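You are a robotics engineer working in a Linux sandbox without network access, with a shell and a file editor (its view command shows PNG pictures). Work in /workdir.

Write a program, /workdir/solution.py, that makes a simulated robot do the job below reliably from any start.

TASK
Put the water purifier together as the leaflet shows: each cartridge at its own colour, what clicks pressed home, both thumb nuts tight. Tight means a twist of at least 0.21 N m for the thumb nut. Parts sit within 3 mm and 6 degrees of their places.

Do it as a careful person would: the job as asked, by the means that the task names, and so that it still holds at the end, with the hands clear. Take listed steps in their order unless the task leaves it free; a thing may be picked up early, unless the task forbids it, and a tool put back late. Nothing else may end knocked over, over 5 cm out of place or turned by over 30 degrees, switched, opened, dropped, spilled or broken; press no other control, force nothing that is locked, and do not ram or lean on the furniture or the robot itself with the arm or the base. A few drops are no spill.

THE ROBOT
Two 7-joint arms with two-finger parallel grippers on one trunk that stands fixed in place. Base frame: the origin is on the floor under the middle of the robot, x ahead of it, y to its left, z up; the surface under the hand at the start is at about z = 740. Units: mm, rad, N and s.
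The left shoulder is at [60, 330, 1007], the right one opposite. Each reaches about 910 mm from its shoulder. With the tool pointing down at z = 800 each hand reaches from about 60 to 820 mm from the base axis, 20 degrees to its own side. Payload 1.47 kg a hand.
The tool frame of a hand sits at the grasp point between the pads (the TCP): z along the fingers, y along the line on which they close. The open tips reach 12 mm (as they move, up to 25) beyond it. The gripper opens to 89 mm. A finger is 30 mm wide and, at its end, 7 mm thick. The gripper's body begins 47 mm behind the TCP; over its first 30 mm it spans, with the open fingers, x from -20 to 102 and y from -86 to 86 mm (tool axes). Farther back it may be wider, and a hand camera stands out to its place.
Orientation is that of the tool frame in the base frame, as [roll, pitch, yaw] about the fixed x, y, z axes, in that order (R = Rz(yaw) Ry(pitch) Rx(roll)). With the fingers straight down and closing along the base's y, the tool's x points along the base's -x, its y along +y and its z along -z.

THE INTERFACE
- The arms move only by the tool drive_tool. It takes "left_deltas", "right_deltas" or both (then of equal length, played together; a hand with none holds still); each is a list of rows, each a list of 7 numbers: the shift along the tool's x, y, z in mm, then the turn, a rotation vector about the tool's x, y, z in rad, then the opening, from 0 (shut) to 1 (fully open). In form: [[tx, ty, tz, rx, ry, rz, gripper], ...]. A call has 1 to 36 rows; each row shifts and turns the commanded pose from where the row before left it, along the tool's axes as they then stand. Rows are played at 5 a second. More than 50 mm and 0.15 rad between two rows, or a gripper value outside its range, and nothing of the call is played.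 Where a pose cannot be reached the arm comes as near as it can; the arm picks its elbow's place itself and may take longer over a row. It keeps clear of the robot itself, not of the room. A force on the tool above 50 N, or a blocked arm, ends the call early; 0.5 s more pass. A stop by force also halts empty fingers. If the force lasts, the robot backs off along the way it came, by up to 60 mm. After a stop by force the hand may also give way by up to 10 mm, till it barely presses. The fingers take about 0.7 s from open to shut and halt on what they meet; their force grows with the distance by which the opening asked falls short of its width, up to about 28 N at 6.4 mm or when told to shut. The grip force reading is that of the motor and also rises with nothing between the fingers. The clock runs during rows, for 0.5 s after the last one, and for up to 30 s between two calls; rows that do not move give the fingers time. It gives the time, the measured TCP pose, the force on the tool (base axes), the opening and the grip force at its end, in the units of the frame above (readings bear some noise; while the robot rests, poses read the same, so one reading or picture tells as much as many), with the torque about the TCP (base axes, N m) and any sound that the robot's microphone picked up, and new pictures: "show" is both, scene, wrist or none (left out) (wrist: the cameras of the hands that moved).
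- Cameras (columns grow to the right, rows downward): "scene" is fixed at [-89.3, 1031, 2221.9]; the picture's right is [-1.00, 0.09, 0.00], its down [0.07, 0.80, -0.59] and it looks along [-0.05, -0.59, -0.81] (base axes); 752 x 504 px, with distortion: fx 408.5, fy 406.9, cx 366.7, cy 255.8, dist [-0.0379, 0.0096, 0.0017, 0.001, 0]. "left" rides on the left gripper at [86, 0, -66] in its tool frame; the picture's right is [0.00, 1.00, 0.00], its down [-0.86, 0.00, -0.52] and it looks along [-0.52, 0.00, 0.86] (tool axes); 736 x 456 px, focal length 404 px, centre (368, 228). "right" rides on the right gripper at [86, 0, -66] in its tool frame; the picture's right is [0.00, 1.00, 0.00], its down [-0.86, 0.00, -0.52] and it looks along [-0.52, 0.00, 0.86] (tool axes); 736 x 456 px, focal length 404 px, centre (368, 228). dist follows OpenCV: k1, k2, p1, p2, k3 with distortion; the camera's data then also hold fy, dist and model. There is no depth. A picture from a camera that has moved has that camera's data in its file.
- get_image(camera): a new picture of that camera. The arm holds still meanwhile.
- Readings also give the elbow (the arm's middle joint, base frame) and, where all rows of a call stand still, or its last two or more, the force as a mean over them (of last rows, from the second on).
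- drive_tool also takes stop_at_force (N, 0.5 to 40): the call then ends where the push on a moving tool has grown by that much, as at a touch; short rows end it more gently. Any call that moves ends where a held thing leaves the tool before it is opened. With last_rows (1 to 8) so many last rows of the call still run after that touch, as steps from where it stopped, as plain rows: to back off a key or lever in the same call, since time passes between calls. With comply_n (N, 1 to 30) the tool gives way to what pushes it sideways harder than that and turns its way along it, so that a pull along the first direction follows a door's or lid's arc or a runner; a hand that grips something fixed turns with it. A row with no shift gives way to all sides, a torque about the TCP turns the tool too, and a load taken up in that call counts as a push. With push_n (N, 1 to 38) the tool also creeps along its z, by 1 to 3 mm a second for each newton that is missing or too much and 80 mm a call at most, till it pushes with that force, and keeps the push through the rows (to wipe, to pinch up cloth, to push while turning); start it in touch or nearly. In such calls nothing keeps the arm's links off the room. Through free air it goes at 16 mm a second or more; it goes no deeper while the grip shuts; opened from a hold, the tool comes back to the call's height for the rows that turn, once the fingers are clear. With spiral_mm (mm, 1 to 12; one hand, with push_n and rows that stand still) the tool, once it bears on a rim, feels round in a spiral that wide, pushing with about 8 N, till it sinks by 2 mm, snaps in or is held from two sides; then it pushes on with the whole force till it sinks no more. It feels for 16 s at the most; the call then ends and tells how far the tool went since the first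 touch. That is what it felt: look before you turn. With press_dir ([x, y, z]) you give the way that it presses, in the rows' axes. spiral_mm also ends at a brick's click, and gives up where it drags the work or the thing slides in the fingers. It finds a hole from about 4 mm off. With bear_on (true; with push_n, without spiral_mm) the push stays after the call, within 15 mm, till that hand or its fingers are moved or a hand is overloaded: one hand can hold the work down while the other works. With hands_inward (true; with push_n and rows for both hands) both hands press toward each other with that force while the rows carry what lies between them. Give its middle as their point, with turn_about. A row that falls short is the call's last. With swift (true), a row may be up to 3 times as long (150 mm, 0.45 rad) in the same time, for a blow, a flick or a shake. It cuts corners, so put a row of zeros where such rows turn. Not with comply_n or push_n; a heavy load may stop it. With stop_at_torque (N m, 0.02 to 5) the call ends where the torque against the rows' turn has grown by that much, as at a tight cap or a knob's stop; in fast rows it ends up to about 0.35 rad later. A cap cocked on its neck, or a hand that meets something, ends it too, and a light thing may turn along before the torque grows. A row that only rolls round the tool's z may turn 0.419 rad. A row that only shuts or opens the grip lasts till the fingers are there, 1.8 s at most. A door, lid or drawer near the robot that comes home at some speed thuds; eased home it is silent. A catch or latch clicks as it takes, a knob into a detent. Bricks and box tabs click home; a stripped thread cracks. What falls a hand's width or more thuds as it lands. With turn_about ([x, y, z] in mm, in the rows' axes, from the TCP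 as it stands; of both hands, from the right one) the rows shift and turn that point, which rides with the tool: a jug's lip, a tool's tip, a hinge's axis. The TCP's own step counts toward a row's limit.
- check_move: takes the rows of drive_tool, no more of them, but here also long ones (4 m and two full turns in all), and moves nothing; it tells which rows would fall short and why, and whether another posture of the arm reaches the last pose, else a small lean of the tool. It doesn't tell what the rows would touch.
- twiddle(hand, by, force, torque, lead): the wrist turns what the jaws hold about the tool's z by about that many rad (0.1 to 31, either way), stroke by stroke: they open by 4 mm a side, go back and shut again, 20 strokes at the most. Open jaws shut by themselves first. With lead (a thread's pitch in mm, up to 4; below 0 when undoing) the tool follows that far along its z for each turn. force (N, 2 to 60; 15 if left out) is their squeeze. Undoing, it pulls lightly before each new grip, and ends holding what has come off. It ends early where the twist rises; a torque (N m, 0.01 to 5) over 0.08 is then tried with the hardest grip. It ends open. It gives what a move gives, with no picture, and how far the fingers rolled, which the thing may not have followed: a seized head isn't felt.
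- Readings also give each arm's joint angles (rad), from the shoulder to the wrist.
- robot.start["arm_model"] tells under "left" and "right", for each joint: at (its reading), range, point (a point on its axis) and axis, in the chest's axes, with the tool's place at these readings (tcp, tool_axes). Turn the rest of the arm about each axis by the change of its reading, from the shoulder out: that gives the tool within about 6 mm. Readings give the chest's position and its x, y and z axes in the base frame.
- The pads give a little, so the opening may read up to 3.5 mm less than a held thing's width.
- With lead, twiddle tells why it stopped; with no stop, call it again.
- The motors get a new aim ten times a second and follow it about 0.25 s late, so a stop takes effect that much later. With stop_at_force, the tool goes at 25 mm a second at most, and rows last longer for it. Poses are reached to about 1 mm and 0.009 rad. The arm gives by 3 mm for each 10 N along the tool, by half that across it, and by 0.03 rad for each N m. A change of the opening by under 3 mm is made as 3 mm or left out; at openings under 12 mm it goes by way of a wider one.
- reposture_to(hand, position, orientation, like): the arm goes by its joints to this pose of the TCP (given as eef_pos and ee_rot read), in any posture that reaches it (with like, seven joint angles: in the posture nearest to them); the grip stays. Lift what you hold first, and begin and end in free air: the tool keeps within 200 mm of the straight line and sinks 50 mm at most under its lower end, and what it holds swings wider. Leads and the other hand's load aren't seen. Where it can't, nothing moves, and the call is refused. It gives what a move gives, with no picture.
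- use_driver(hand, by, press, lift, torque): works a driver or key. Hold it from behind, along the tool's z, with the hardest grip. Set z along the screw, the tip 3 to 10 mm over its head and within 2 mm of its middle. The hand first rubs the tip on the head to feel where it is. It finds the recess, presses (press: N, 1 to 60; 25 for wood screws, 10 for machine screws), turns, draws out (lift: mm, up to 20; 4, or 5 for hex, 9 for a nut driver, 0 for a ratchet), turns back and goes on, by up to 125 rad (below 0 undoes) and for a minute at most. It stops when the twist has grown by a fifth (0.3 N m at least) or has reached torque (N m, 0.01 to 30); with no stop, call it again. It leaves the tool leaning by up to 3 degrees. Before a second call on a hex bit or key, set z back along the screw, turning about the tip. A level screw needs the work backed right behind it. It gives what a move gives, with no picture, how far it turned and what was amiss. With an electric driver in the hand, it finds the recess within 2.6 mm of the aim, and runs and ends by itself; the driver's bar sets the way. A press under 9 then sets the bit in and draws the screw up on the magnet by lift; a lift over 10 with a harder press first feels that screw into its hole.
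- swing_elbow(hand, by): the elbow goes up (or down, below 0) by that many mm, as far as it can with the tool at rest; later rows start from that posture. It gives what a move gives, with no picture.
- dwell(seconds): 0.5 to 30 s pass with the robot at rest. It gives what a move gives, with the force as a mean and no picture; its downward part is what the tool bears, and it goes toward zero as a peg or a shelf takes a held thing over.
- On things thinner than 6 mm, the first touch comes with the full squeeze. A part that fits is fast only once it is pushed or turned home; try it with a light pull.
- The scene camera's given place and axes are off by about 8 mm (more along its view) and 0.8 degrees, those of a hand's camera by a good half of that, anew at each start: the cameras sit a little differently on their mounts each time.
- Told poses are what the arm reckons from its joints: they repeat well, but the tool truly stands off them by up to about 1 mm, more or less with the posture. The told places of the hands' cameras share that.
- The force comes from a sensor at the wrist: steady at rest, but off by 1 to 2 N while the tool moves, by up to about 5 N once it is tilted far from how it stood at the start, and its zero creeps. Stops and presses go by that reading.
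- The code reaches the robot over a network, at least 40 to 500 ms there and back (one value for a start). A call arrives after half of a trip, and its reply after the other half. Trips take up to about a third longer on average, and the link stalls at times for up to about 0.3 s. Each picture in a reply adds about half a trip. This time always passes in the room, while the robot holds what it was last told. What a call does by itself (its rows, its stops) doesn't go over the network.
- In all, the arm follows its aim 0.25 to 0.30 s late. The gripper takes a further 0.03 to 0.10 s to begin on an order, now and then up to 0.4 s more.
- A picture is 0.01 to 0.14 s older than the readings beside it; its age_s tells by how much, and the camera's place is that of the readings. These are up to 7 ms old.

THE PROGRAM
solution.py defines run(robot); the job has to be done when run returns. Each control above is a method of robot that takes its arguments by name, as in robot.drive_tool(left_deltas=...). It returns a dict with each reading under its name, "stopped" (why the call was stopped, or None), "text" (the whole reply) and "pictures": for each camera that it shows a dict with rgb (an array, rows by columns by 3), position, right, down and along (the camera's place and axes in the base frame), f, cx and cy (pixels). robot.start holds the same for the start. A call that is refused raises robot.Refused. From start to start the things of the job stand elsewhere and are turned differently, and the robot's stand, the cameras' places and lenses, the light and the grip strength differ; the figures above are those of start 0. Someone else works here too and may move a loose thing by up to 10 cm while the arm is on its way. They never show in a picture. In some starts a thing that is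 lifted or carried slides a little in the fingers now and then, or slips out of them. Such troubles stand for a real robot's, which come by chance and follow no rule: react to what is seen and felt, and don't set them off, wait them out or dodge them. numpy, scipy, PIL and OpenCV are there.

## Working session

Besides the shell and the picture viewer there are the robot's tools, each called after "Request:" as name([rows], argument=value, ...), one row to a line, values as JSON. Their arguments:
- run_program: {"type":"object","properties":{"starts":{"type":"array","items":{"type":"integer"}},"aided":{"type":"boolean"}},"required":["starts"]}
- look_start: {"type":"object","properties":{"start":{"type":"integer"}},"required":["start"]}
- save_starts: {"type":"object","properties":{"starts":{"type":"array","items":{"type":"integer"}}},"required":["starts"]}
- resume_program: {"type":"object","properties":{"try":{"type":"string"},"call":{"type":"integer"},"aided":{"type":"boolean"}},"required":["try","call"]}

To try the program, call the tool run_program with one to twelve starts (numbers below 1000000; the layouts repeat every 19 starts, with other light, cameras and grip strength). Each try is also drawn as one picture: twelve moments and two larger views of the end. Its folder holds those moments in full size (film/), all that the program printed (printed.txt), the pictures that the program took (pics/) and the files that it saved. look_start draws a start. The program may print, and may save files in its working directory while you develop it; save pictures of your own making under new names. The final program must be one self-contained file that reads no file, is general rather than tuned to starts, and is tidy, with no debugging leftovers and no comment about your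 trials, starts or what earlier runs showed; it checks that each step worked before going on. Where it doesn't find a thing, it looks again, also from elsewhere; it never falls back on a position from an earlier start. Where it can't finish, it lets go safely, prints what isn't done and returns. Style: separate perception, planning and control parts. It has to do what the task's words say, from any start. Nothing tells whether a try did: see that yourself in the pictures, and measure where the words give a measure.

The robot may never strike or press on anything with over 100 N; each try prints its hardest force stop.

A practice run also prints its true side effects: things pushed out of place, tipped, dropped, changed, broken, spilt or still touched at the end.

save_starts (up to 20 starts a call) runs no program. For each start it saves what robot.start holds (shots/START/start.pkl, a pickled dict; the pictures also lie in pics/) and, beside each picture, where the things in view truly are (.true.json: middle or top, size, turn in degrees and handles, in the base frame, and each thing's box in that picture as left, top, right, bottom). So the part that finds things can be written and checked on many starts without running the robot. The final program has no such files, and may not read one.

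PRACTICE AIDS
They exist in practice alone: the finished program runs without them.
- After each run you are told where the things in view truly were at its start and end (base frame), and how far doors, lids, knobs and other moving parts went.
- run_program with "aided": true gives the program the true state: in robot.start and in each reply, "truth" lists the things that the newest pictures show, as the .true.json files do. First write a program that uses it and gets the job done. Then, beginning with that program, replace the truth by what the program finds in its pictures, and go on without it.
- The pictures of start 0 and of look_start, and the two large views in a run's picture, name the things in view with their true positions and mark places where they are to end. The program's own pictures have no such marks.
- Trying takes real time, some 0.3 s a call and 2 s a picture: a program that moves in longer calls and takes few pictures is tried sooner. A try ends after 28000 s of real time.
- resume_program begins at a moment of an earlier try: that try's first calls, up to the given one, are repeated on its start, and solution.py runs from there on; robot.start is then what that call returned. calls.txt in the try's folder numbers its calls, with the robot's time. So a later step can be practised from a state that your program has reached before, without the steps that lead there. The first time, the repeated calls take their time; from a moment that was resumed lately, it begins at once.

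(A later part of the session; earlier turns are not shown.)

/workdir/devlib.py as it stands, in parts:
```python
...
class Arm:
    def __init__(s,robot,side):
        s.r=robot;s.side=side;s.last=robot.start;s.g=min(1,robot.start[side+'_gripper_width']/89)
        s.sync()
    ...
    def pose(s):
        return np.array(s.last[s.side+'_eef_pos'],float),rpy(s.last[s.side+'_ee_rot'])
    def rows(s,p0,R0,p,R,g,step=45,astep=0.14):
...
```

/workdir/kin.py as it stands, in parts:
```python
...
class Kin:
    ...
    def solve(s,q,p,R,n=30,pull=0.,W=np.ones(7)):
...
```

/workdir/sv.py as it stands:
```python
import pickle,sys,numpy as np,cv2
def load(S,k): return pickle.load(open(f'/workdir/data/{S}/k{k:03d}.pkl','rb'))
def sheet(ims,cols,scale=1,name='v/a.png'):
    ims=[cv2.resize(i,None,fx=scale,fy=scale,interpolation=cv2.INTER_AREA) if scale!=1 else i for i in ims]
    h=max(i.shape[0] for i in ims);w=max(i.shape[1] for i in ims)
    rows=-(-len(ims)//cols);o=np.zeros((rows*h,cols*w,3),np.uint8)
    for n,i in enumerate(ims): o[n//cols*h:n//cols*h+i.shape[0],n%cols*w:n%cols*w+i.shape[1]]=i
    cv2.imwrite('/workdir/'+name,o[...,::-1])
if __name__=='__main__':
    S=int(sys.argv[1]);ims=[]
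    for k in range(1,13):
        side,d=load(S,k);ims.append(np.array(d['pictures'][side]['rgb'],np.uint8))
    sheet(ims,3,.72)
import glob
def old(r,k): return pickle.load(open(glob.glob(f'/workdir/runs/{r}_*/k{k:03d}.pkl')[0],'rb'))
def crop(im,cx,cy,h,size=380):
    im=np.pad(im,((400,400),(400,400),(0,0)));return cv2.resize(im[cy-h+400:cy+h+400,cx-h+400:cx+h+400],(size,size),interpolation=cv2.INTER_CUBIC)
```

View /workdir/v/a.png

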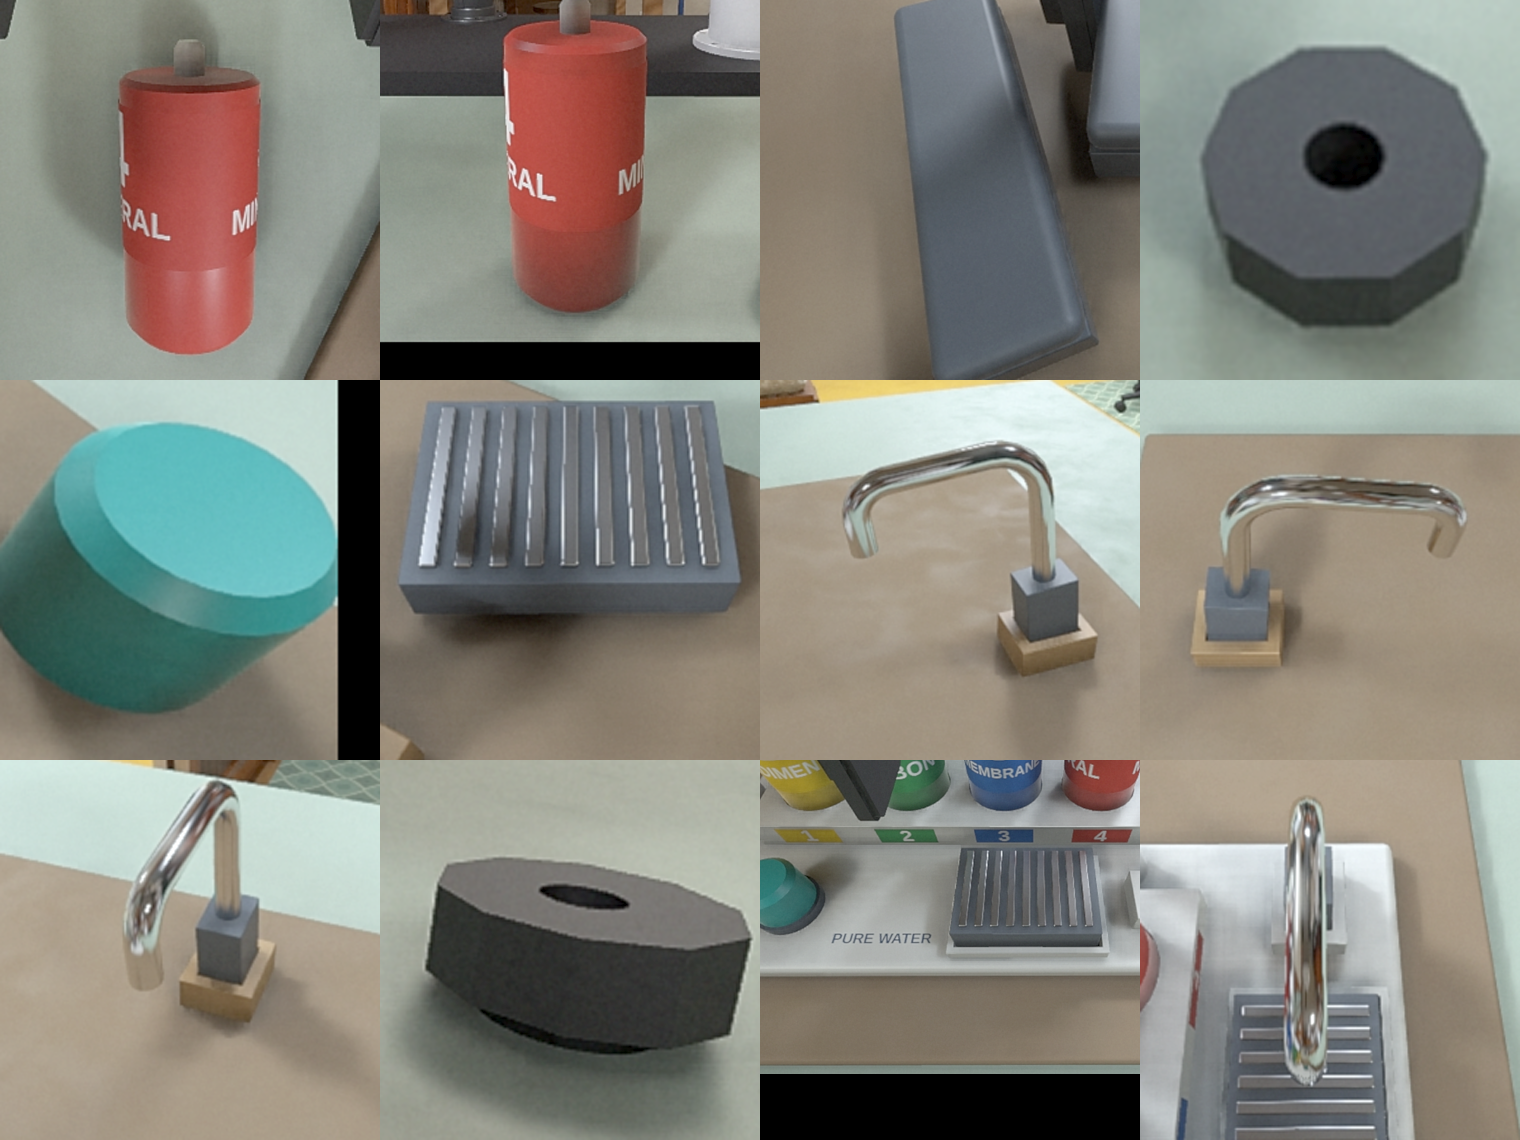

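```bash
mkdir -p /workdir/src && cd /workdir && cat > src/a_geometry.py <<'E'
"""Puts the water purifier together.

The file has five parts: geometry, the kit's shapes, perception, planning and control.
Units are mm, rad, N and s. A pose is a 4 x 4 matrix in the robot's base frame.
"""
import itertools

import cv2
import numpy as np
from scipy.ndimage import map_coordinates
from scipy.spatial import ConvexHull
from scipy.spatial.transform import Rotation

# ======================================================================================
# Geometry
# ======================================================================================

EX, EY, EZ = np.eye(3)
SIDES = ("left", "right")
norm = np.linalg.norm
rad = np.radians


def unit(v):
    return v / (norm(v, axis=-1, keepdims=True) + 1e-12)


def turn(vector):
    return Rotation.from_rotvec(vector).as_matrix()


def turn_vector(rotation):
    return Rotation.from_matrix(rotation).as_rotvec()


def frame(position=(0, 0, 0), rotation=np.eye(3)):
    """A pose, or a stack of poses."""
    position, rotation = np.asarray(position, float), np.asarray(rotation, float)
    pose = np.zeros(np.broadcast_shapes(position.shape[:-1], rotation.shape[:-2]) + (4, 4))
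    pose[..., :3, :3], pose[..., :3, 3], pose[..., 3, 3] = rotation, position, 1
    return pose


def spin(vector):
    return frame(rotation=turn(vector))


def inverse(pose):
    back = np.swapaxes(pose[..., :3, :3], -1, -2)
    return frame(-(back @ pose[..., :3, 3:])[..., 0], back)


def place(pose, points):
    """Points given in the frame of a pose (or of each of a stack), in the outer frame."""
    if np.ndim(points) == 1:
        return pose[..., :3, :3] @ points + pose[..., :3, 3]
    return points @ np.swapaxes(pose[..., :3, :3], -1, -2) + pose[..., None, :3, 3]


def shifted(pose, shift):
    return frame(pose[..., :3, 3] + shift, pose[..., :3, :3])


def turned(pose, vector, about):
    """The pose turned about a point, both given in the outer frame."""
    return frame(about) @ spin(vector) @ frame(-np.asarray(about)) @ pose


def shortest_turn(start, end):
    """The rotation vector that takes one direction to another."""
    axis = np.cross(start, end)
    if norm(axis) < 1e-9:
        axis = np.cross(start, [0.3, 0.5, 0.8])
    return unit(axis) * np.arccos(np.clip(start @ end, -1, 1))


def gap(a, b):
    """Distance and angle between two poses."""
    return norm(a[:3, 3] - b[:3, 3]), norm(turn_vector(a[:3, :3].T @ b[:3, :3]))


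def between(a, b, step, angle_step):
    """Evenly spaced poses on the straight way from a to b, without a."""
    distance, angle = gap(a, b)
    count = int(max(1, np.ceil(distance / step), np.ceil(angle / angle_step)))
    share = np.arange(1, count + 1)[:, None] / count
    vector = turn_vector(a[:3, :3].T @ b[:3, :3])
    return frame(a[:3, 3] + share * (b[:3, 3] - a[:3, 3]), a[:3, :3] @ turn(share * vector))


def box(x, y, z):
    return np.array(list(itertools.product(x, y, z)), float)


def ring(radius, z, centre=(0, 0), count=32):
    angle = np.arange(count) * 2 * np.pi / count
    return np.c_[centre[0] + radius * np.cos(angle), centre[1] + radius * np.sin(angle),
                 np.full(count, z)]


def lathe(profile, centre=(0, 0), count=32):
    return np.vstack([ring(radius, z, centre, count) for radius, z in profile])


def rectangle(x, y, z):
    return box(x, y, [z])[[0, 1, 3, 2]]


class Solid:
    """A convex body, perhaps with convex hollows. `shows` says which of its edges can be
    matched in a picture: "all", "outline", "flanks" (its rounded sides alone) or "none"."""

    def __init__(self, points, paint=-1, shows="all", hollows=()):
        hull = ConvexHull(points)
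        self.paint, self.shows, self.hollows = paint, shows, [Solid(h) for h in hollows]
        self.corners = points[hull.vertices]
        self.planes = np.unique(hull.equations.round(5) + 0.0, axis=0)
        self.centre = (points.min(0) + points.max(0)) / 2
        self.radius = norm(points - self.centre, axis=1).max()
        normals = hull.equations[:, :3]
        self.edges = [(points[corner[k - 1]], points[corner[k - 2]], normals[face], normals[other])
                      for face, corner in enumerate(hull.simplices)
                      for k, other in enumerate(hull.neighbors[face])
                      if other > face and normals[face] @ normals[other] < 0.99995]

    def distance(self, points):
        """How far points are outside at least; below zero inside. Hollows count as filled."""
        return (points @ self.planes[:, :3].T + self.planes[:, 3]).max(-1)

    def span(self, starts, eye, grow):
        """Where the lines from the starts to the eye enter and leave, as shares of the way."""
        height = starts @ self.planes[:, :3].T + self.planes[:, 3] - grow
        rise = (eye - starts) @ self.planes[:, :3].T
        share = -height / np.where(abs(rise) < 1e-9, 1e-9, rise)
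        return (np.where(rise <= -1e-9, share, 0).max(1).clip(0, None),
                np.where(rise > -1e-9, share, 1).min(1).clip(None, 1))

    def hides(self, points, eye, grow):
        hidden = np.zeros(len(points), bool)
        way = unit(points - eye)
        near = norm(np.cross(self.centre - eye, way), axis=1) < self.radius + abs(grow) * 2
        if near.any():
            enter, leave = self.span(points[near], eye, grow)
            hit = enter < leave
            for hollow in self.hollows:
                first, last = hollow.span(points[near], eye, -grow)
                hit &= (first > enter) | (last < leave)
            hidden[near] = hit
        return hidden


class Shape:
    """Solids and flat marks (closed line, normal, paint), with sample points on all edges."""

    def __init__(self, solids, marks=(), spacing=3.0):
        self.solids = solids
        self.corners = np.vstack([solid.corners for solid in solids])
        self.centre = (self.corners.min(0) + self.corners.max(0)) / 2
        self.radius = norm(self.corners - self.centre, axis=1).max()
        edges = []
        for solid in solids:
            for a, b, n1, n2 in solid.edges:
                sharp = n1 @ n2 < 0.85
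                if solid.shows != "none" and not (sharp and solid.shows == "flanks"):
                    edges.append((a, b, n1, n2, sharp and solid.shows == "all", solid.paint))
        for line, normal in marks:
            edges += [(a, b, normal, normal, True, -1) for a, b in zip(line, np.roll(line, 1, 0))]
        rows = []
        for a, b, n1, n2, crease, paint in edges:
            count = int(np.ceil(norm(b - a) / spacing))
            rows += [np.r_[a + (b - a) * (k + 0.5) / count, unit(b - a), n1, n2, crease, paint,
                           norm(b - a) / count] for k in range(count)]
        rows = np.reshape(rows, (-1, 15))
        self.points, self.tangents, self.normals1, self.normals2 = np.split(rows[:, :12], 4, 1)
        self.crease, self.paint = rows[:, 12] > 0, rows[:, 13].astype(int)
        self.length = rows[:, 14]

    def distance(self, points):
        return np.min([solid.distance(points) for solid in self.solids], 0)

    def hides(self, pose, points, eye, grow):
        back = inverse(pose)
        points, eye = place(back, points), place(back, eye)
        hidden = np.zeros(len(points), bool)
        near = norm(np.cross(self.centre - eye, unit(points - eye)), axis=1) < self.radius + 4
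        if near.any():
            hidden[near] = np.any([s.hides(points[near], eye, grow) for s in self.solids], 0)
        return hidden
E
cat > src/b_kit.py <<'E'


# ======================================================================================
# The kit's shapes. A part's frame has its origin under its foot, and z up as it is fitted.
# ======================================================================================

BOARD, TABLE, WHITE, YELLOW, GREEN, BLUE, RED, TEAL, SLATE, BLACK, OTHER, SHINY = range(12)
CARTRIDGE_PAINTS = {YELLOW: "yellow", GREEN: "green", BLUE: "blue", RED: "red"}
TABLE_TOP = 740.0
BOARD_THICKNESS = 8.6

SOCKET_YS = (90.0, 30.0, -30.0, -90.0)
POST_YS = (140.0, -140.0)
DISC_HEIGHT = 12.5
STEM_XY, TRAY_XY, SPOUT_XY = (-80.0, 90.0), (-79.7, -45.0), (-79.5, -120.0)


def around(centre, half):
    return centre - half, centre + half


def base_shape():
    def walled(xy, inner, outer, top):
        hollow = box(around(xy[0], inner[0]), around(xy[1], inner[1]), (10, top + 5))
        body = box(around(xy[0], outer[0]), around(xy[1], outer[1]), (12, top))
        marks.append((rectangle(around(xy[0], inner[0]), around(xy[1], inner[1]), top), EZ))
        return Solid(body, hollows=[hollow])

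    marks = []
    sockets = [lathe([(23.5, 10), (23.5, 36)], (0, y), 16) for y in SOCKET_YS]
    solids = [Solid(box((-118, 42), (-155, 155), (0, 12)), shows="none"),
              Solid(box((-36, 36), (-124, 124), (12, 30.5)), hollows=sockets),
              walled(TRAY_XY, (27.5, 38.6), (30.7, 41.8), 20),
              walled(SPOUT_XY, (9.5, 12.6), (14.8, 17.9), 27),
              Solid(lathe([(19, 12), (19, 16.7)], STEM_XY), shows="none"),
              Solid(lathe([(4, 16.7), (4, 29.5)], STEM_XY, 16), shows="none")]
    marks.append((ring(19, 16.7, STEM_XY), EZ))
    for y in POST_YS:
        solids.append(Solid(lathe([(8, 12), (8, 122.5)], (0, y), 16), shows="flanks"))
        solids.append(Solid(lathe([(4, 122.5), (4, 148)], (0, y), 16), shows="flanks"))
    for y in SOCKET_YS:
        marks += [(ring(23.5, 30.5, (0, y)), EZ), (ring(11.8, DISC_HEIGHT, (0, y), 24), EZ),
                  (box([-36], around(y, 18), (13, 28))[[0, 1, 3, 2]], -EX)]
    return Shape(solids, marks, spacing=5.0)


def cartridge_shape(paint, p=(22.5, 23, 88, 2, 5, 101)):
    return Shape([Solid(lathe([(p[0] - p[3], 0), (p[0], p[3]), (p[1], 28), (p[1], p[2] - 10), (p[0], p[2] - p[3]),
                               (p[0] - p[3], p[2])]), paint, "outline"),
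                  Solid(lathe([(p[4], p[2]), (p[4], p[5] - 1.5), (p[4] - 1.5, p[5])], count=16), WHITE, "outline")])


def link_shape(p=(12, 43, 20, 1.5)):
    return Shape([Solid(np.vstack([box(around(0, p[0]), around(0, p[1]), (0, p[2] - p[3])),
                                   box(around(0, p[0] - p[3]), around(0, p[1] - p[3]), [p[2]])]), SLATE, "outline")])


def bar_shape(p=(13, 154, 6, 4.5)):
    return Shape([Solid(box(around(0, p[0]), around(0, p[1]), (0, p[2])), SHINY, "outline")],
                 [(ring(p[3], z, (0, y), 16), up * EZ) for y in POST_YS for z, up in ((0, -1), (p[2], 1))],
                 spacing=5.0)


def nut_shape(p=(15, 4, 15, 9, 4.2)):
    return Shape([Solid(lathe([(p[0], p[1]), (p[0], p[2])], count=10), BLACK),
                  Solid(lathe([(p[3], 0), (p[3], p[1])], count=20), BLACK, "outline")],
                 [(ring(p[4], p[2], count=16), EZ), (ring(p[4], 0, count=16), -EZ)], spacing=2.0)


def knob_shape(p=(16, 22, 2.5)):
    return Shape([Solid(lathe([(p[0], 0), (p[0], p[1] - p[2]), (p[0] - p[2], p[1])]), TEAL, "outline")])


def grid_shape(p=(26.5, 37.5, 20, 21, 8, 1.9, 23.5)):
    ribs = [(rectangle(around(0, p[6]), around(p[4] * k, p[5]), p[3]), EZ) for k in range(-4, 5)]
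    return Shape([Solid(box(around(0, p[0]), around(0, p[1]), (0, p[2])), SLATE)], ribs)


def spout_shape(p=(9, 12, 30, 5, 101, 72, 14, 80)):
    radius, top, reach, bend, nozzle = p[3:]
    arc = np.linspace(0, np.pi / 2, 5)
    line = ([(0, p[2], 0)]
            + [(bend - bend * np.cos(a), top - bend + bend * np.sin(a), a) for a in arc]
            + [(reach - bend + bend * np.sin(a), top - bend + bend * np.cos(a), a + np.pi / 2) for a in arc]
            + [(reach, nozzle, np.pi)])
    rings = [place(frame((0, y, z), turn(-a * EX)), ring(radius, 0, count=16)) for y, z, a in line]
    return Shape([Solid(box(around(0, p[0]), around(0, p[1]), (0, p[2])), SLATE)]
                 + [Solid(np.vstack(pair), SHINY, "flanks") for pair in zip(rings, rings[1:])])


def finger_tip(width):
    """How far the fingers reach beyond the grasp point at an opening."""
    return -30.04 + np.sqrt(55.0 ** 2 - (width / 2 - 8.95) ** 2)


def finger_boxes(width):
    """Pad, back and knuckle of both fingers, as ranges along the tool's axes."""
    half, tip = width / 2, finger_tip(width)
    one = [(15.5, (half, half + 7), (tip - 40, tip)),
           (8.5, (half + 7, half + 14.5), (tip - 48, tip - 7)),
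           (14, (half + 2, half + 16), (-50, tip - 40))]
    return [((-x, x), np.multiply(y, sign), z) for x, y, z in one for sign in (1, -1)]
E
cat > src/c_sight.py <<'E'


# ======================================================================================
# Perception
# ======================================================================================

class Eye:
    """What is learnt about a hand's camera: how it sits on its mount, and its white."""

    def __init__(self):
        self.mount = np.zeros(6)
        self.white = np.array([190.0, 190.0, 190.0])


class View:
    """One picture of a hand's camera, with the hand's pose and opening."""

    def __init__(self, picture, eye, tool, width):
        self.eye, self.tool, self.width = eye, tool, width
        self.image = cv2.GaussianBlur(np.ascontiguousarray(picture["rgb"], np.uint8), (0, 0), 0.6)
        axes = np.stack([picture["right"], picture["down"], picture["along"]], 1)
        self.told = frame(picture["position"], Rotation.from_matrix(axes).as_matrix())
        self.focal, self.middle = picture["f"], np.array([picture["cx"], picture["cy"]], float)
        self.size = np.array(self.image.shape[1::-1])
        self.drift = np.zeros(6)
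        self.fingers = Shape([Solid(box(*b), shows="none") for b in finger_boxes(width)])
        self.paints = classify(self.image, eye.white)

    @property
    def pose(self):
        offset = self.eye.mount + self.drift
        return self.told @ frame(offset[:3], turn(offset[3:]))

    def project(self, points, margin=0):
        """Pixels of points, and which of them lie in the picture."""
        local = place(inverse(self.pose), points)
        pixels = self.middle + self.focal * local[..., :2] / np.maximum(local[..., 2:], 1)
        inside = ((pixels >= margin) & (pixels <= self.size - 1 - margin)).all(-1)
        return pixels, inside & (local[..., 2] > 15)

    def at_height(self, pixels, z):
        """Where the rays through pixels meet a level."""
        pose = self.pose
        rays = np.c_[(pixels - self.middle) / self.focal, np.ones(len(pixels))] @ pose[:3, :3].T
        return pose[:3, 3] + rays * ((z - pose[2, 3]) / np.minimum(rays[:, 2], -1e-3))[:, None]

    def read(self, picture, pixels):
        index = np.clip(np.rint(pixels).astype(int), 0, self.size - 1)
        return picture[index[..., 1], index[..., 0]]


def classify(image, white):
    return np.zeros(image.shape[:2], np.uint8)


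def wears(paints, paint):
    """Which pixel classes fit a paint. Bright metal may show anything but the ground."""
    return np.where(paint == SHINY, paints > TABLE, paints == paint)


class Match:
    """The edges of a shape at a pose, matched with those of a picture within `reach` px."""

    def __init__(self, view, shape, pose, others, reach):
        camera = view.pose
        eye = camera[:3, 3]
        sight = place(inverse(pose), eye) - shape.points
        front1, front2 = (sight * shape.normals1).sum(1), (sight * shape.normals2).sum(1)
        outline = (front1 > 0) != (front2 > 0)
        crease = shape.crease & (np.minimum(front1, front2) > 0.12 * norm(sight, axis=1))
        pixels, inside = view.project(place(pose, shape.points), 4)
        index = np.flatnonzero((outline | crease) & inside)
        points = place(pose, shape.points[index])
        outward = unit(shape.normals1 + shape.normals2)[index] @ pose[:3, :3].T
        clear = ~shape.hides(pose, points + 0.4 * outward, eye, -0.1)
        for other, at in [*others, (view.fingers, view.tool)]:
            clear &= ~other.hides(at, points + 3 * unit(eye - points), eye, 1.0)
        index, self.points, outward = index[clear], points[clear], outward[clear]
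        self.index, self.pixels, self.outline = index, pixels[index], outline[index]

        local = place(inverse(camera), self.points)
        plane = np.cross(local, shape.tangents[index] @ (camera[:3, :3].T @ pose[:3, :3]).T)
        plane *= np.where((plane * (outward @ camera[:3, :3])).sum(1) < 0, -1, 1)[:, None]
        plane /= norm(plane[:, :2], axis=1, keepdims=True) + 1e-9
        self.normals = plane[:, :2]
        self.slopes = plane @ camera[:3, :3].T * view.focal / local[:, 2:]
        slant = norm(np.cross(unit(self.points - eye), shape.tangents[index] @ pose[:3, :3].T), axis=1)
        self.length = shape.length[index] * slant * view.focal / local[:, 2]
        self.paint = shape.paint[index]
        self.offsets, self.trust = self._search(view, reach)

    def _search(self, view, reach):
        if not len(self.points):
            return np.zeros(0), np.zeros(0)
        step = 0.5 if reach < 5 else 1.0
        lag, count = int(1 / step), int(reach / step)
        along = np.arange(-count - 4 * lag, count + 4 * lag + 1) * step
        line = (self.pixels[:, None] + along[:, None] * self.normals[:, None]).astype(np.float32)
        aside = (self.normals[:, None, ::-1] * [1, -1]).astype(np.float32)
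        profile = sum(cv2.remap(view.image, line + k * aside, None, cv2.INTER_LINEAR,
                                borderMode=cv2.BORDER_REPLICATE).astype(np.float32)
                      for k in (-1, 0, 1)) / 3
        worn = wears(view.read(view.paints, line), self.paint[:, None]).cumsum(1) / (3 * lag)
        spots = np.arange(4 * lag, len(along) - 4 * lag)
        steep = [norm(profile[:, spots + k + 1] - profile[:, spots + k - 1], axis=2) / (2 * step)
                 for k in (-1, 0, 1)]
        inner = worn[:, spots - lag] - worn[:, spots - 4 * lag]
        outer = worn[:, spots + 4 * lag - 1] - worn[:, spots + lag - 1]
        fitting = np.where(self.outline[:, None], inner - outer, np.minimum(inner, outer))
        fitting = np.where(self.paint[:, None] < 0, 1, fitting.clip(0.03, 1))
        fitting = np.where(self.paint[:, None] == SHINY, np.maximum(fitting, 0.5 * (outer > 0.5)), fitting)
        trust = fitting * (steep[1] / 8).clip(0, 1) * (steep[1] >= np.maximum(steep[0], steep[2]))
        merit = trust * steep[1] ** 0.3 * np.exp(-(along[spots] / reach) ** 2)
        best = np.arange(len(line)), merit.argmax(1)
        before, peak, after = (s[best] for s in steep)
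        nudge = 0.5 * (before - after) / np.minimum(before - 2 * peak + after, -1e-3)
        return along[spots][best[1]] + step * nudge.clip(-0.5, 0.5), trust[best]

    def agreement(self, tolerance=1.3):
        """Length of the edges that are found in place, and of all that should show (px)."""
        found = (abs(self.offsets) < tolerance) * (self.trust * 2).clip(0, 1)
        return np.array([found @ self.length, self.length.sum()])


class Guess:
    """A shape's pose to be adjusted to views, with how far it may stray along given axes."""

    def __init__(self, shape, pose, views, others, slack, axes=np.eye(3)):
        self.shape, self.pose, self.views, self.others = shape, pose.copy(), views, others
        self.anchor = pose.copy()
        self.stiffness = np.kron(np.eye(2), axes.T) / np.array(slack, float)[:, None]

    @property
    def centre(self):
        return place(self.pose, self.shape.centre)

    def strayed(self):
        return np.r_[self.centre - place(self.anchor, self.shape.centre),
                     turn_vector(self.pose[:3, :3] @ self.anchor[:3, :3].T)]

    def matches(self, reach):
        return [Match(view, self.shape, self.pose, self.others, reach) for view in self.views]

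    def agreement(self):
        found, due = sum((m.agreement() for m in self.matches(2.5)), np.zeros(2))
        return found / (due + 10)


DRIFT_SLACK = np.array([0.4, 0.4, 0.4, 0.002, 0.002, 0.002])
MOUNT_SLACK = np.array([3, 3, 3, 0.012, 0.012, 0.012])


def adjust(guesses, reaches, drifting=(), eyes=()):
    """Moves the guesses onto the edges in their views (robust Gauss-Newton). The drift of
    the views in `drifting` and the mounts of `eyes` are estimated along with them."""
    column = {item: slice(6 * k, 6 * k + 6) for k, item in enumerate([*guesses, *drifting, *eyes])}
    size = 6 * len(column)
    for reach in reaches:
        prior, pull = np.zeros((size, size)), np.zeros(size)
        for item, where in column.items():
            if item in guesses:
                stiffness, strayed = item.stiffness, item.strayed()
            elif item in eyes:
                stiffness, strayed = np.diag(1 / MOUNT_SLACK), item.mount
            else:
                stiffness, strayed = np.diag(1 / DRIFT_SLACK), item.drift
            prior[where, where] = stiffness.T @ stiffness
            pull[where] = -prior[where, where] @ strayed
        rows, offsets, weights = [np.zeros((0, size))], [[]], [[]]
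        for guess in guesses:
            for view, match in zip(guess.views, guess.matches(reach)):
                block, camera = np.zeros((len(match.points), size)), view.pose
                block[:, column[guess]] = np.c_[match.slopes,
                                                np.cross(match.points - guess.centre, match.slopes)]
                lever = np.cross(match.points - camera[:3, 3], match.slopes)
                for item in (view, view.eye):
                    if item in column:
                        block[:, column[item]] = -np.c_[match.slopes @ camera[:3, :3],
                                                        lever @ camera[:3, :3]]
                rows.append(block)
                offsets.append(match.offsets)
                weights.append(match.trust * np.minimum(match.length, 8) / 6)
        rows, offsets, weights = np.vstack(rows), np.concatenate(offsets), np.concatenate(weights)
        change = np.zeros(size)
        for scale in np.array([0.6, 0.4, 0.25, 0.2, 0.2]) * reach:
            weighted = rows.T * (weights / (1 + ((offsets - rows @ change) / scale) ** 2))
            change = np.linalg.solve(weighted @ rows + prior, weighted @ offsets + pull)
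        for item, where in column.items():
            if item in guesses:
                item.pose = shifted(turned(item.pose, change[where][3:], item.centre), change[where][:3])
            elif item in eyes:
                item.mount = item.mount + change[where]
            else:
                item.drift = item.drift + change[where]
E
cat > build.sh <<'E'
#!/bin/bash
cd /workdir && cat src/*.py > sol.py
E
chmod +x build.sh; ./build.sh
cat > dv.py <<'E'
import time,pickle,glob,sys
from sol import *
from sv import load,old,sheet,crop
np.set_printoptions(precision=2,suppress=True,linewidth=200)
def tool_of(d,side): return frame(d[side+'_eef_pos'],Rotation.from_euler('xyz',d[side+'_ee_rot']).as_matrix())
def view_of(sd,eyes):
    side,d=sd;v=View(d['pictures'][side],eyes[side],tool_of(d,side),d[side+'_gripper_width']);v.truth=d.get('truth');v.side=side;return v
def survey(S):
    eyes={s:Eye() for s in SIDES};return eyes,[view_of(load(S,k),eyes) for k in range(1,13)]
def truths(S):
    T=[]
    for k in range(1,13):
        for t in load(S,k)[1]['truth']:
            if not any(u['name']==t['name'] and norm(np.subtract(u['centre'],t['centre']))<8 for u in T if 'centre' in t): T.append(t)
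    return T
def draw(view,guesses,reach=2.5,z=2,box=None,gamma=.8):
    im=(255*(view.image/255.)**gamma).astype(np.uint8);im=cv2.resize(im,None,fx=z,fy=z,interpolation=cv2.INTER_CUBIC);P=[]
    for g in guesses:
        m=Match(view,g.shape,g.pose,g.others,reach);P.append(m.pixels)
        for p,o,t in zip(m.pixels,m.offsets,m.trust):
            cv2.circle(im,tuple(np.int32(((p+.5)*z-.5)*16)),16,(0,255,0) if abs(o)<1.3 and t>.3 else (255,0,255),-1,cv2.LINE_AA,4)
    if box:
        P=np.vstack(P)
        if not len(P): return np.zeros((box,box,3),np.uint8)
        c=(P.min(0)+P.max(0))/2*z;h=min(int(np.ptp(P,axis=0).max()/2*z+12*z),390)
        return crop(im,int(c[0]),int(c[1]),h,box)
    return im
E
cat > t1.py <<'E'
from dv import *
B=base_shape();print(len(B.points));out={}
for S in range(19,38):
    eyes,V=survey(S);bar=[t for t in truths(S) if t['name']=='clamp bar'][0]['centre'];o=np.array([bar[0]-110,bar[1],748.6])
    t=time.time()
    g=Guess(B,frame(o),V,[],[20,20,20,.002,.002,.1])
    adjust([g],[14,14,10,10,7,5,4],eyes=list(eyes.values()));adjust([g],[3,2.5,2,2],V,list(eyes.values()))
    print(S,g.pose[:3,3]-o,turn_vector(g.pose[:3,:3])*1000,round(g.agreement(),2),*[e.mount*[1,1,1,1e3,1e3,1e3] for e in eyes.values()],round(time.time()-t,1))
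    out[S]=(g.pose,[e.mount for e in eyes.values()],[v.drift for v in V])
    if S==21: sheet([draw(V[k],[g],box=520) for k in (0,1,2,6,7,8)],3)
pickle.dump(out,open('cal.pkl','wb'))
E
OMP_NUM_THREADS=1 python t1.py
```

```text
1818
19 [-0.3  -0.99 -0.16] [-1.6  -1.68 -3.22] 0.96 [ 1.95  1.35 -6.37 -3.   -7.51  8.93] [ 1.16 -3.47  5.89 -5.19  5.09  1.58] 0.5
20 [-0.04  0.18  0.22] [-0.95 -1.05  0.44] 0.96 [ 5.63  2.18 -6.48 -3.47  2.29 -2.4 ] [ 2.81  4.5  -3.95 -3.29  6.97 -7.28] 0.5
21 [ 0.12 -0.85 -0.57] [-2.37 -1.35 -1.82] 0.93 [-3.67 -1.45 -7.02 -8.71  2.59 -3.66] [-2.78  3.36 14.27  3.05 -6.15  1.85] 0.5
22 [-0.13 -0.3   0.26] [-1.11 -1.45 -0.62] 0.96 [-1.   -6.25 -2.05 -3.36 -1.7   2.55] [-1.78 -1.69  5.18 -2.44  1.86 -2.68] 0.5
23 [-0.92 -1.04 -1.38] [-1.55 -0.02 -3.26] 0.98 [ -2.31  -3.95 -10.38  -0.1    4.97  -2.17] [-1.89 -2.41  1.94  2.83 -6.68  0.44] 0.5
24 [ 0.07 -0.49 -0.21] [-1.1  -2.28 -0.38] 0.96 [ 0.78 -0.78  0.66  4.63 -3.1   4.45] [ 0.6   0.02  0.71 10.18 -3.26  0.07] 0.6
25 [ 0.19 -0.75 -0.18] [-1.97 -2.52 -0.71] 0.95 [ 0.6  -1.3   0.53 -9.33 -3.22  8.83] [ 3.03  0.66 -1.8  -7.69 12.56  4.17] 0.6
26 [ 0.28 -0.27  0.29] [-2.   -2.11 -1.06] 0.96 [-2.99  3.83 -3.67 -4.26 -5.93 -0.96] [ 2.04  3.69 -5.96  1.58  7.66  0.32] 0.6
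27 [-0.27  0.34  0.1 ] [-0.12 -1.88 -1.06] 0.95 [-3.04 -2.23 -6.62  0.93 13.75 -4.59] [-2.98  1.58  1.65  1.09  3.72  8.56] 0.6
28 [-0.14 -0.73 -1.48] [-0.63 -1.59 -2.78] 0.94 [-3.04  0.12 -2.29  1.05 10.15  4.41] [-3.53 -1.26 -0.66 -3.46  4.5   0.48] 0.6
29 [-0.48 -0.43  0.58] [-1.47 -0.94 -0.55] 0.97 [ 2.48 -0.37 -5.03  0.53  8.81 -5.48] [ 1.   -0.47  1.35  5.53 -6.33  3.91] 0.6
30 [-0.46 -0.54  0.23] [-0.91 -0.95 -1.78] 0.95 [ 1.96  0.08 -1.51 -8.16 -2.07 -6.92] [ -2.4   -0.05 -11.7    0.67   0.14  -7.62] 0.6
31 [-0.43 -0.6  -1.18] [-1.89 -0.85 -0.12] 0.96 [-0.4   1.59 -4.97  5.76  8.89 -0.02] [ 1.14 -7.58 -1.22  3.55 -5.81 -4.89] 0.6
32 [ 0.32 -1.01  0.25] [-1.86 -2.63  0.25] 0.95 [ 2.48  1.3  -3.33  5.59  0.53 -3.57] [ 0.45 -0.08  3.3  -2.99  4.3  -2.11] 0.6
33 [ 0.39 -0.34  0.74] [-1.87 -2.21 -0.41] 0.95 [-1.77  2.1   1.9   4.29  3.08 -6.21] [ 1.28  1.66  2.46  2.54  0.46 -1.63] 0.6
34 [-0.29 -0.3   0.11] [-1.99 -2.4  -1.75] 0.94 [ 1.75 -0.18  3.65 -0.89  1.47  0.02] [-3.46  2.87  7.74 -0.41 -0.18 -5.36] 0.6
35 [-0.14 -0.45  0.54] [-1.49 -1.03 -0.94] 0.95 [ 5.73 -2.25  0.98  2.07  0.35  7.11] [ 2.04 -0.39  5.45 -4.    2.01 -2.62] 0.6
36 [-0.15 -0.94 -0.45] [-1.36 -1.11 -1.28] 0.97 [ 1.71 -0.34 -3.74 -7.68 -3.78 -2.5 ] [-0.6  -4.1  -0.82  4.07  6.63 -1.61] 0.6
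37 [-0.53 -0.54 -1.59] [-0.95 -0.67 -2.45] 0.95 [-1.28 -2.98 -4.64 -3.15  7.95 11.84] [ 1.97 -0.02  0.78 -5.6  -3.    0.33] 0.6
```

View /workdir/v/a.png

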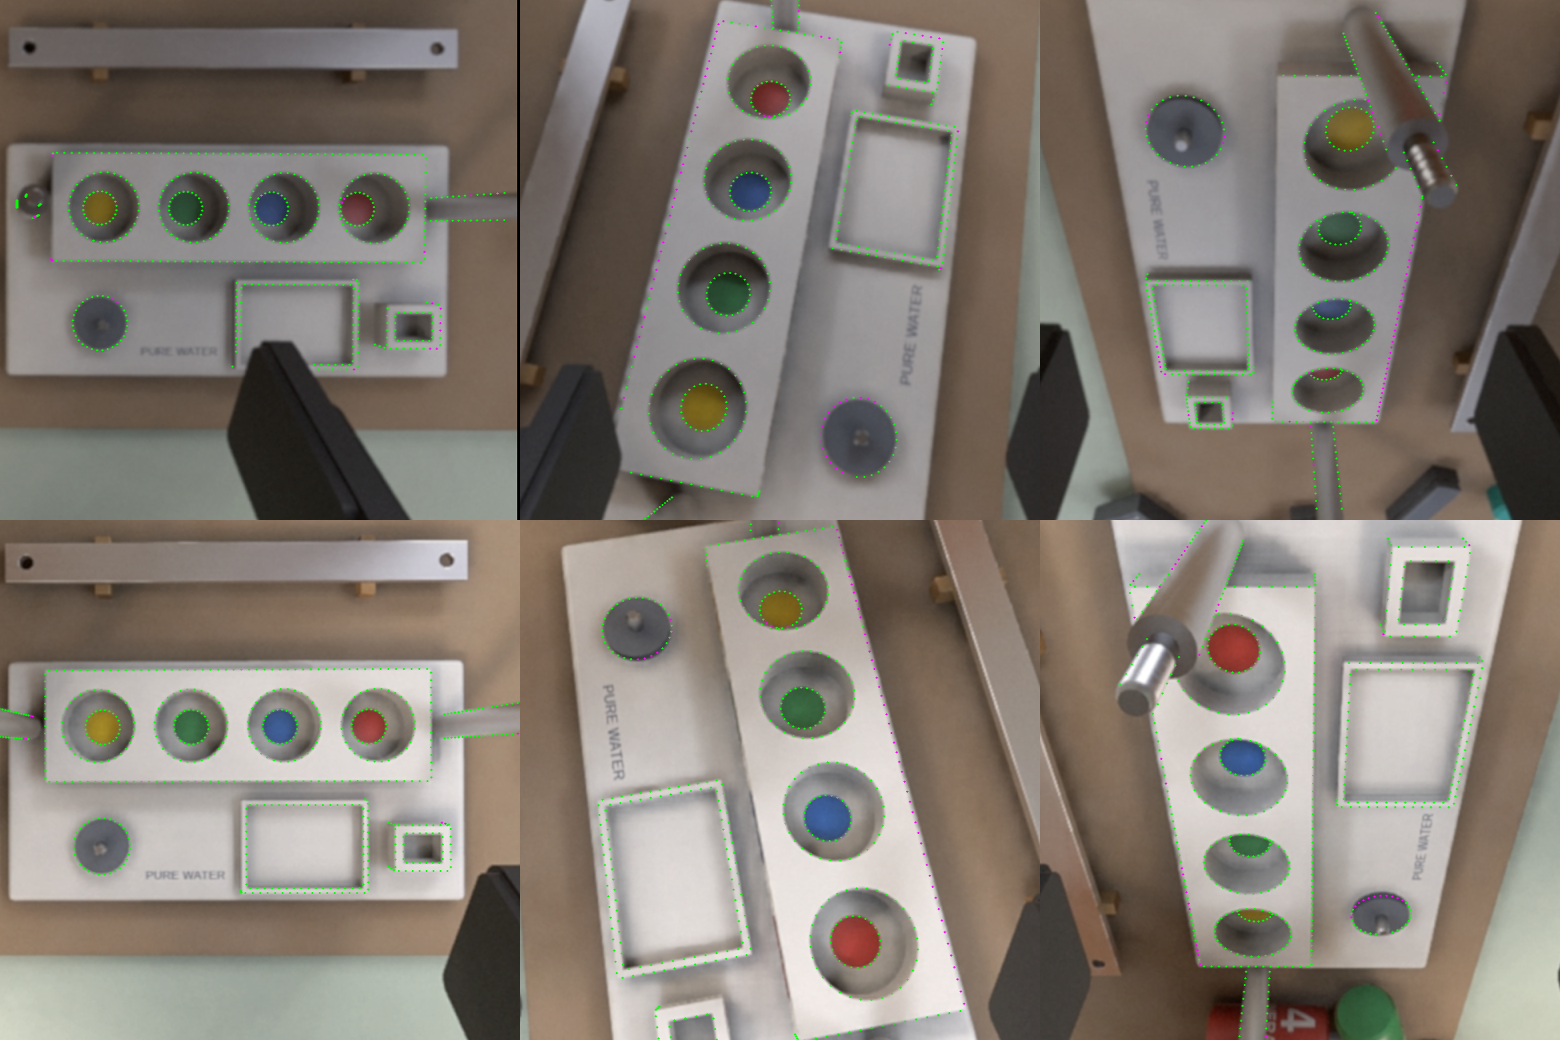

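```bash
cd /workdir && sed -i 's/MOUNT_SLACK = np.array(\[3, 3, 3,/MOUNT_SLACK = np.array([3, 3, 6,/' src/c_sight.py && ./build.sh && cat >> dv.py <<'E'
def calibrated(S):
    eyes,V=survey(S);T,M,Dr=pickle.load(open('/workdir/cal.pkl','rb'))[S]
    for e,m in zip(eyes.values(),M): e.mount=m
    for v,d in zip(V,Dr): v.drift=d
    for s in SIDES:
        P=place(T,box((-30,30),(-60,0,60),[30.5]));c=[]
        for v in V:
            if v.side==s:
                px,ok=v.project(P);c.append(v.read(v.image,px[ok]))
        eyes[s].white=np.median(np.vstack(c),0)
    for v in V: v.paints=classify(v.image,v.eye.white)
    return eyes,V,T
E
cat > t2.py <<'E'
from dv import *
import collections
C=collections.defaultdict(list);rng=np.random.default_rng(0);B=base_shape()
for S in range(19,38):
    eyes,V,T=calibrated(S);print(S,[e.white for e in eyes.values()],end=' ')
    tr=truths(S)
    for v in V:
        im=cv2.GaussianBlur(v.image,(0,0),.8)
        def take(name,P):
            px,ok=v.project(P);ok&=~v.fingers.hides(v.tool,P,v.pose[:3,3],4)
            if name!='white': ok&=~B.hides(T,P,v.pose[:3,3],3)
            for t in tr:
                if t['name']!=name and 'centre' in t and any(k in t['name'] for k in('cartr','link','nut','knob','grid','spout')):
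                    ok&=norm(np.cross(np.array(t['centre'])-P,unit(v.pose[:3,3]-P)),axis=1)>norm(t['size'])/2
            C[name].append(np.log((v.read(im,px[ok])+3.)/(v.eye.white+3)))
        for t in tr:
            if any(k in t['name'] for k in('cartr','link','nut','knob','grid')): take(t['name'],t['centre']+unit(rng.normal(size=(100,3)))*min(t['size'])*.42)
        take('board',place(T,np.c_[rng.uniform(-150,70,400),rng.uniform(-390,390,400),np.zeros(400)]))
        take('table',place(T,np.c_[rng.uniform(-300,-180,200),rng.uniform(-390,390,200),np.full(200,-9)]))
        take('white',place(T,np.c_[rng.uniform(-115,-40,100),rng.uniform(-150,50,100),np.full(100,12)]))
print()
im=np.full((800,1600,3),255,np.uint8)
col={'board':(150,90,40),'table':(120,200,120),'white':(160,160,160),'sediment cartridge':(220,200,0),'carbon cartridge':(0,120,0),'membrane cartridge':(0,0,255),'mineral cartridge':(255,0,0),'flow knob':(0,200,200),'link piece':(120,0,200),'drip grid':(255,100,255),'thumb nut':(0,0,0)}
for n in col:
    L=np.vstack(C[n]);a,b,l=L[:,0]-L[:,1],L[:,2]-L[:,1],L.mean(1)
    print(n.ljust(20),len(L),*[np.percentile(x,[2,10,50,90,98]) for x in(a,b,l)])
    for k in rng.permutation(len(L))[:2500]:
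        cv2.circle(im,(int(400+a[k]*280),int(400-b[k]*280)),1,col[n],-1)
        if abs(a[k])<.5 and abs(b[k])<.5: cv2.circle(im,(int(1200+(b[k]-a[k]*.5)*600),int(100-l[k]*220)),1,col[n],-1)
sheet([im],1)
E
OMP_NUM_THREADS=1 python t2.py
```

```text
19 [array([188.5, 181. , 171. ]), array([185., 178., 164.])] 20 [array([197.5, 196.5, 196.5]), array([186., 185., 184.])] 21 [array([133. , 130.5, 132. ]), array([206. , 197.5, 192.5])] 22 [array([200.5, 195.5, 189. ]), array([204., 195., 184.])] 23 [array([157. , 158.5, 153.5]), array([146.5, 148.5, 146. ])] 24 [array([210. , 216.5, 226. ]), array([193.5, 194. , 197.5])] 25 [array([177.5, 165.5, 156. ]), array([164., 158., 154.])] 26 [array([190. , 185.5, 188.5]), array([169. , 163.5, 161. ])] 27 [array([217.5, 215. , 207.5]), array([190. , 182.5, 173. ])] 28 [array([214.5, 214. , 212.5]), array([161. , 157. , 154.5])] 29 [array([211. , 207.5, 194. ]), array([193. , 190.5, 181.5])] 30 [array([232.5, 230.5, 227.5]), array([208. , 194.5, 186.5])] 31 [array([181.5, 187.5, 189. ]), array([160.5, 158. , 154. ])] 32 [array([183., 168., 157.]), array([163., 152., 148.])] 33 [array([190.5, 190.5, 188.5]), array([190. , 186.5, 179. ])] 34 [array([170.5, 184. , 191.5]), array([148.5, 149. , 149. ])] 35 [array([187., 190., 190.]), array([151., 158., 162.])] 36 [array([181. , 176. , 174.5]), array([165. , 164.5, 162.5])] 37 [array([202.5, 196. , 191. ]), array([163., 160., 160.])] 
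board                13727 [0.14 0.15 0.17 0.21 0.23] [-0.28 -0.25 -0.2  -0.17 -0.15] [-1.25 -0.95 -0.6  -0.4  -0.32]
table                12816 [-0.11 -0.1  -0.08 -0.05 -0.03] [-0.12 -0.11 -0.08 -0.06 -0.05] [-0.42 -0.31 -0.15  0.03  0.12]
white                15417 [-0.02 -0.01  0.    0.02  0.06] [-0.08 -0.03  0.    0.02  0.03] [-1.06 -0.55 -0.08  0.09  0.16]
sediment cartridge   4964 [0.07 0.17 0.21 0.23 0.25] [-1.75 -1.65 -1.5  -0.84 -0.18] [-1.11 -0.98 -0.72 -0.34 -0.12]
carbon cartridge     8322 [-0.83 -0.79 -0.69 -0.19 -0.02] [-0.68 -0.62 -0.53 -0.22 -0.08] [-1.75 -1.41 -0.97 -0.5  -0.1 ]
membrane cartridge   6589 [-0.63 -0.59 -0.49 -0.13 -0.02] [0.09 0.24 0.52 0.57 0.6 ] [-1.37 -1.12 -0.8  -0.4  -0.14]
mineral cartridge    6643 [0.14 0.39 1.13 1.22 1.28] [-0.36 -0.26 -0.18 -0.05 -0.01] [-2.   -1.37 -1.05 -0.49 -0.06]
flow knob            5139 [-1.21 -1.09 -0.93 -0.68 -0.47] [-0.14 -0.07  0.    0.02  0.03] [-1.37 -0.91 -0.44 -0.28 -0.08]
link piece           13188 [-0.09 -0.08 -0.07 -0.01  0.07] [-0.06  0.04  0.11  0.12  0.13] [-1.88 -1.13 -0.53 -0.38 -0.33]
drip grid            6521 [-0.07 -0.05 -0.02  0.04  0.07] [-0.04 -0.    0.06  0.09  0.11] [-1.11 -0.95 -0.66 -0.15  0.23]
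thumb nut            10864 [-0.08 -0.02  0.03  0.07  0.15] [-0.12 -0.05 -0.01  0.03  0.1 ] [-3.59 -2.7  -1.39 -0.94 -0.7 ]
```

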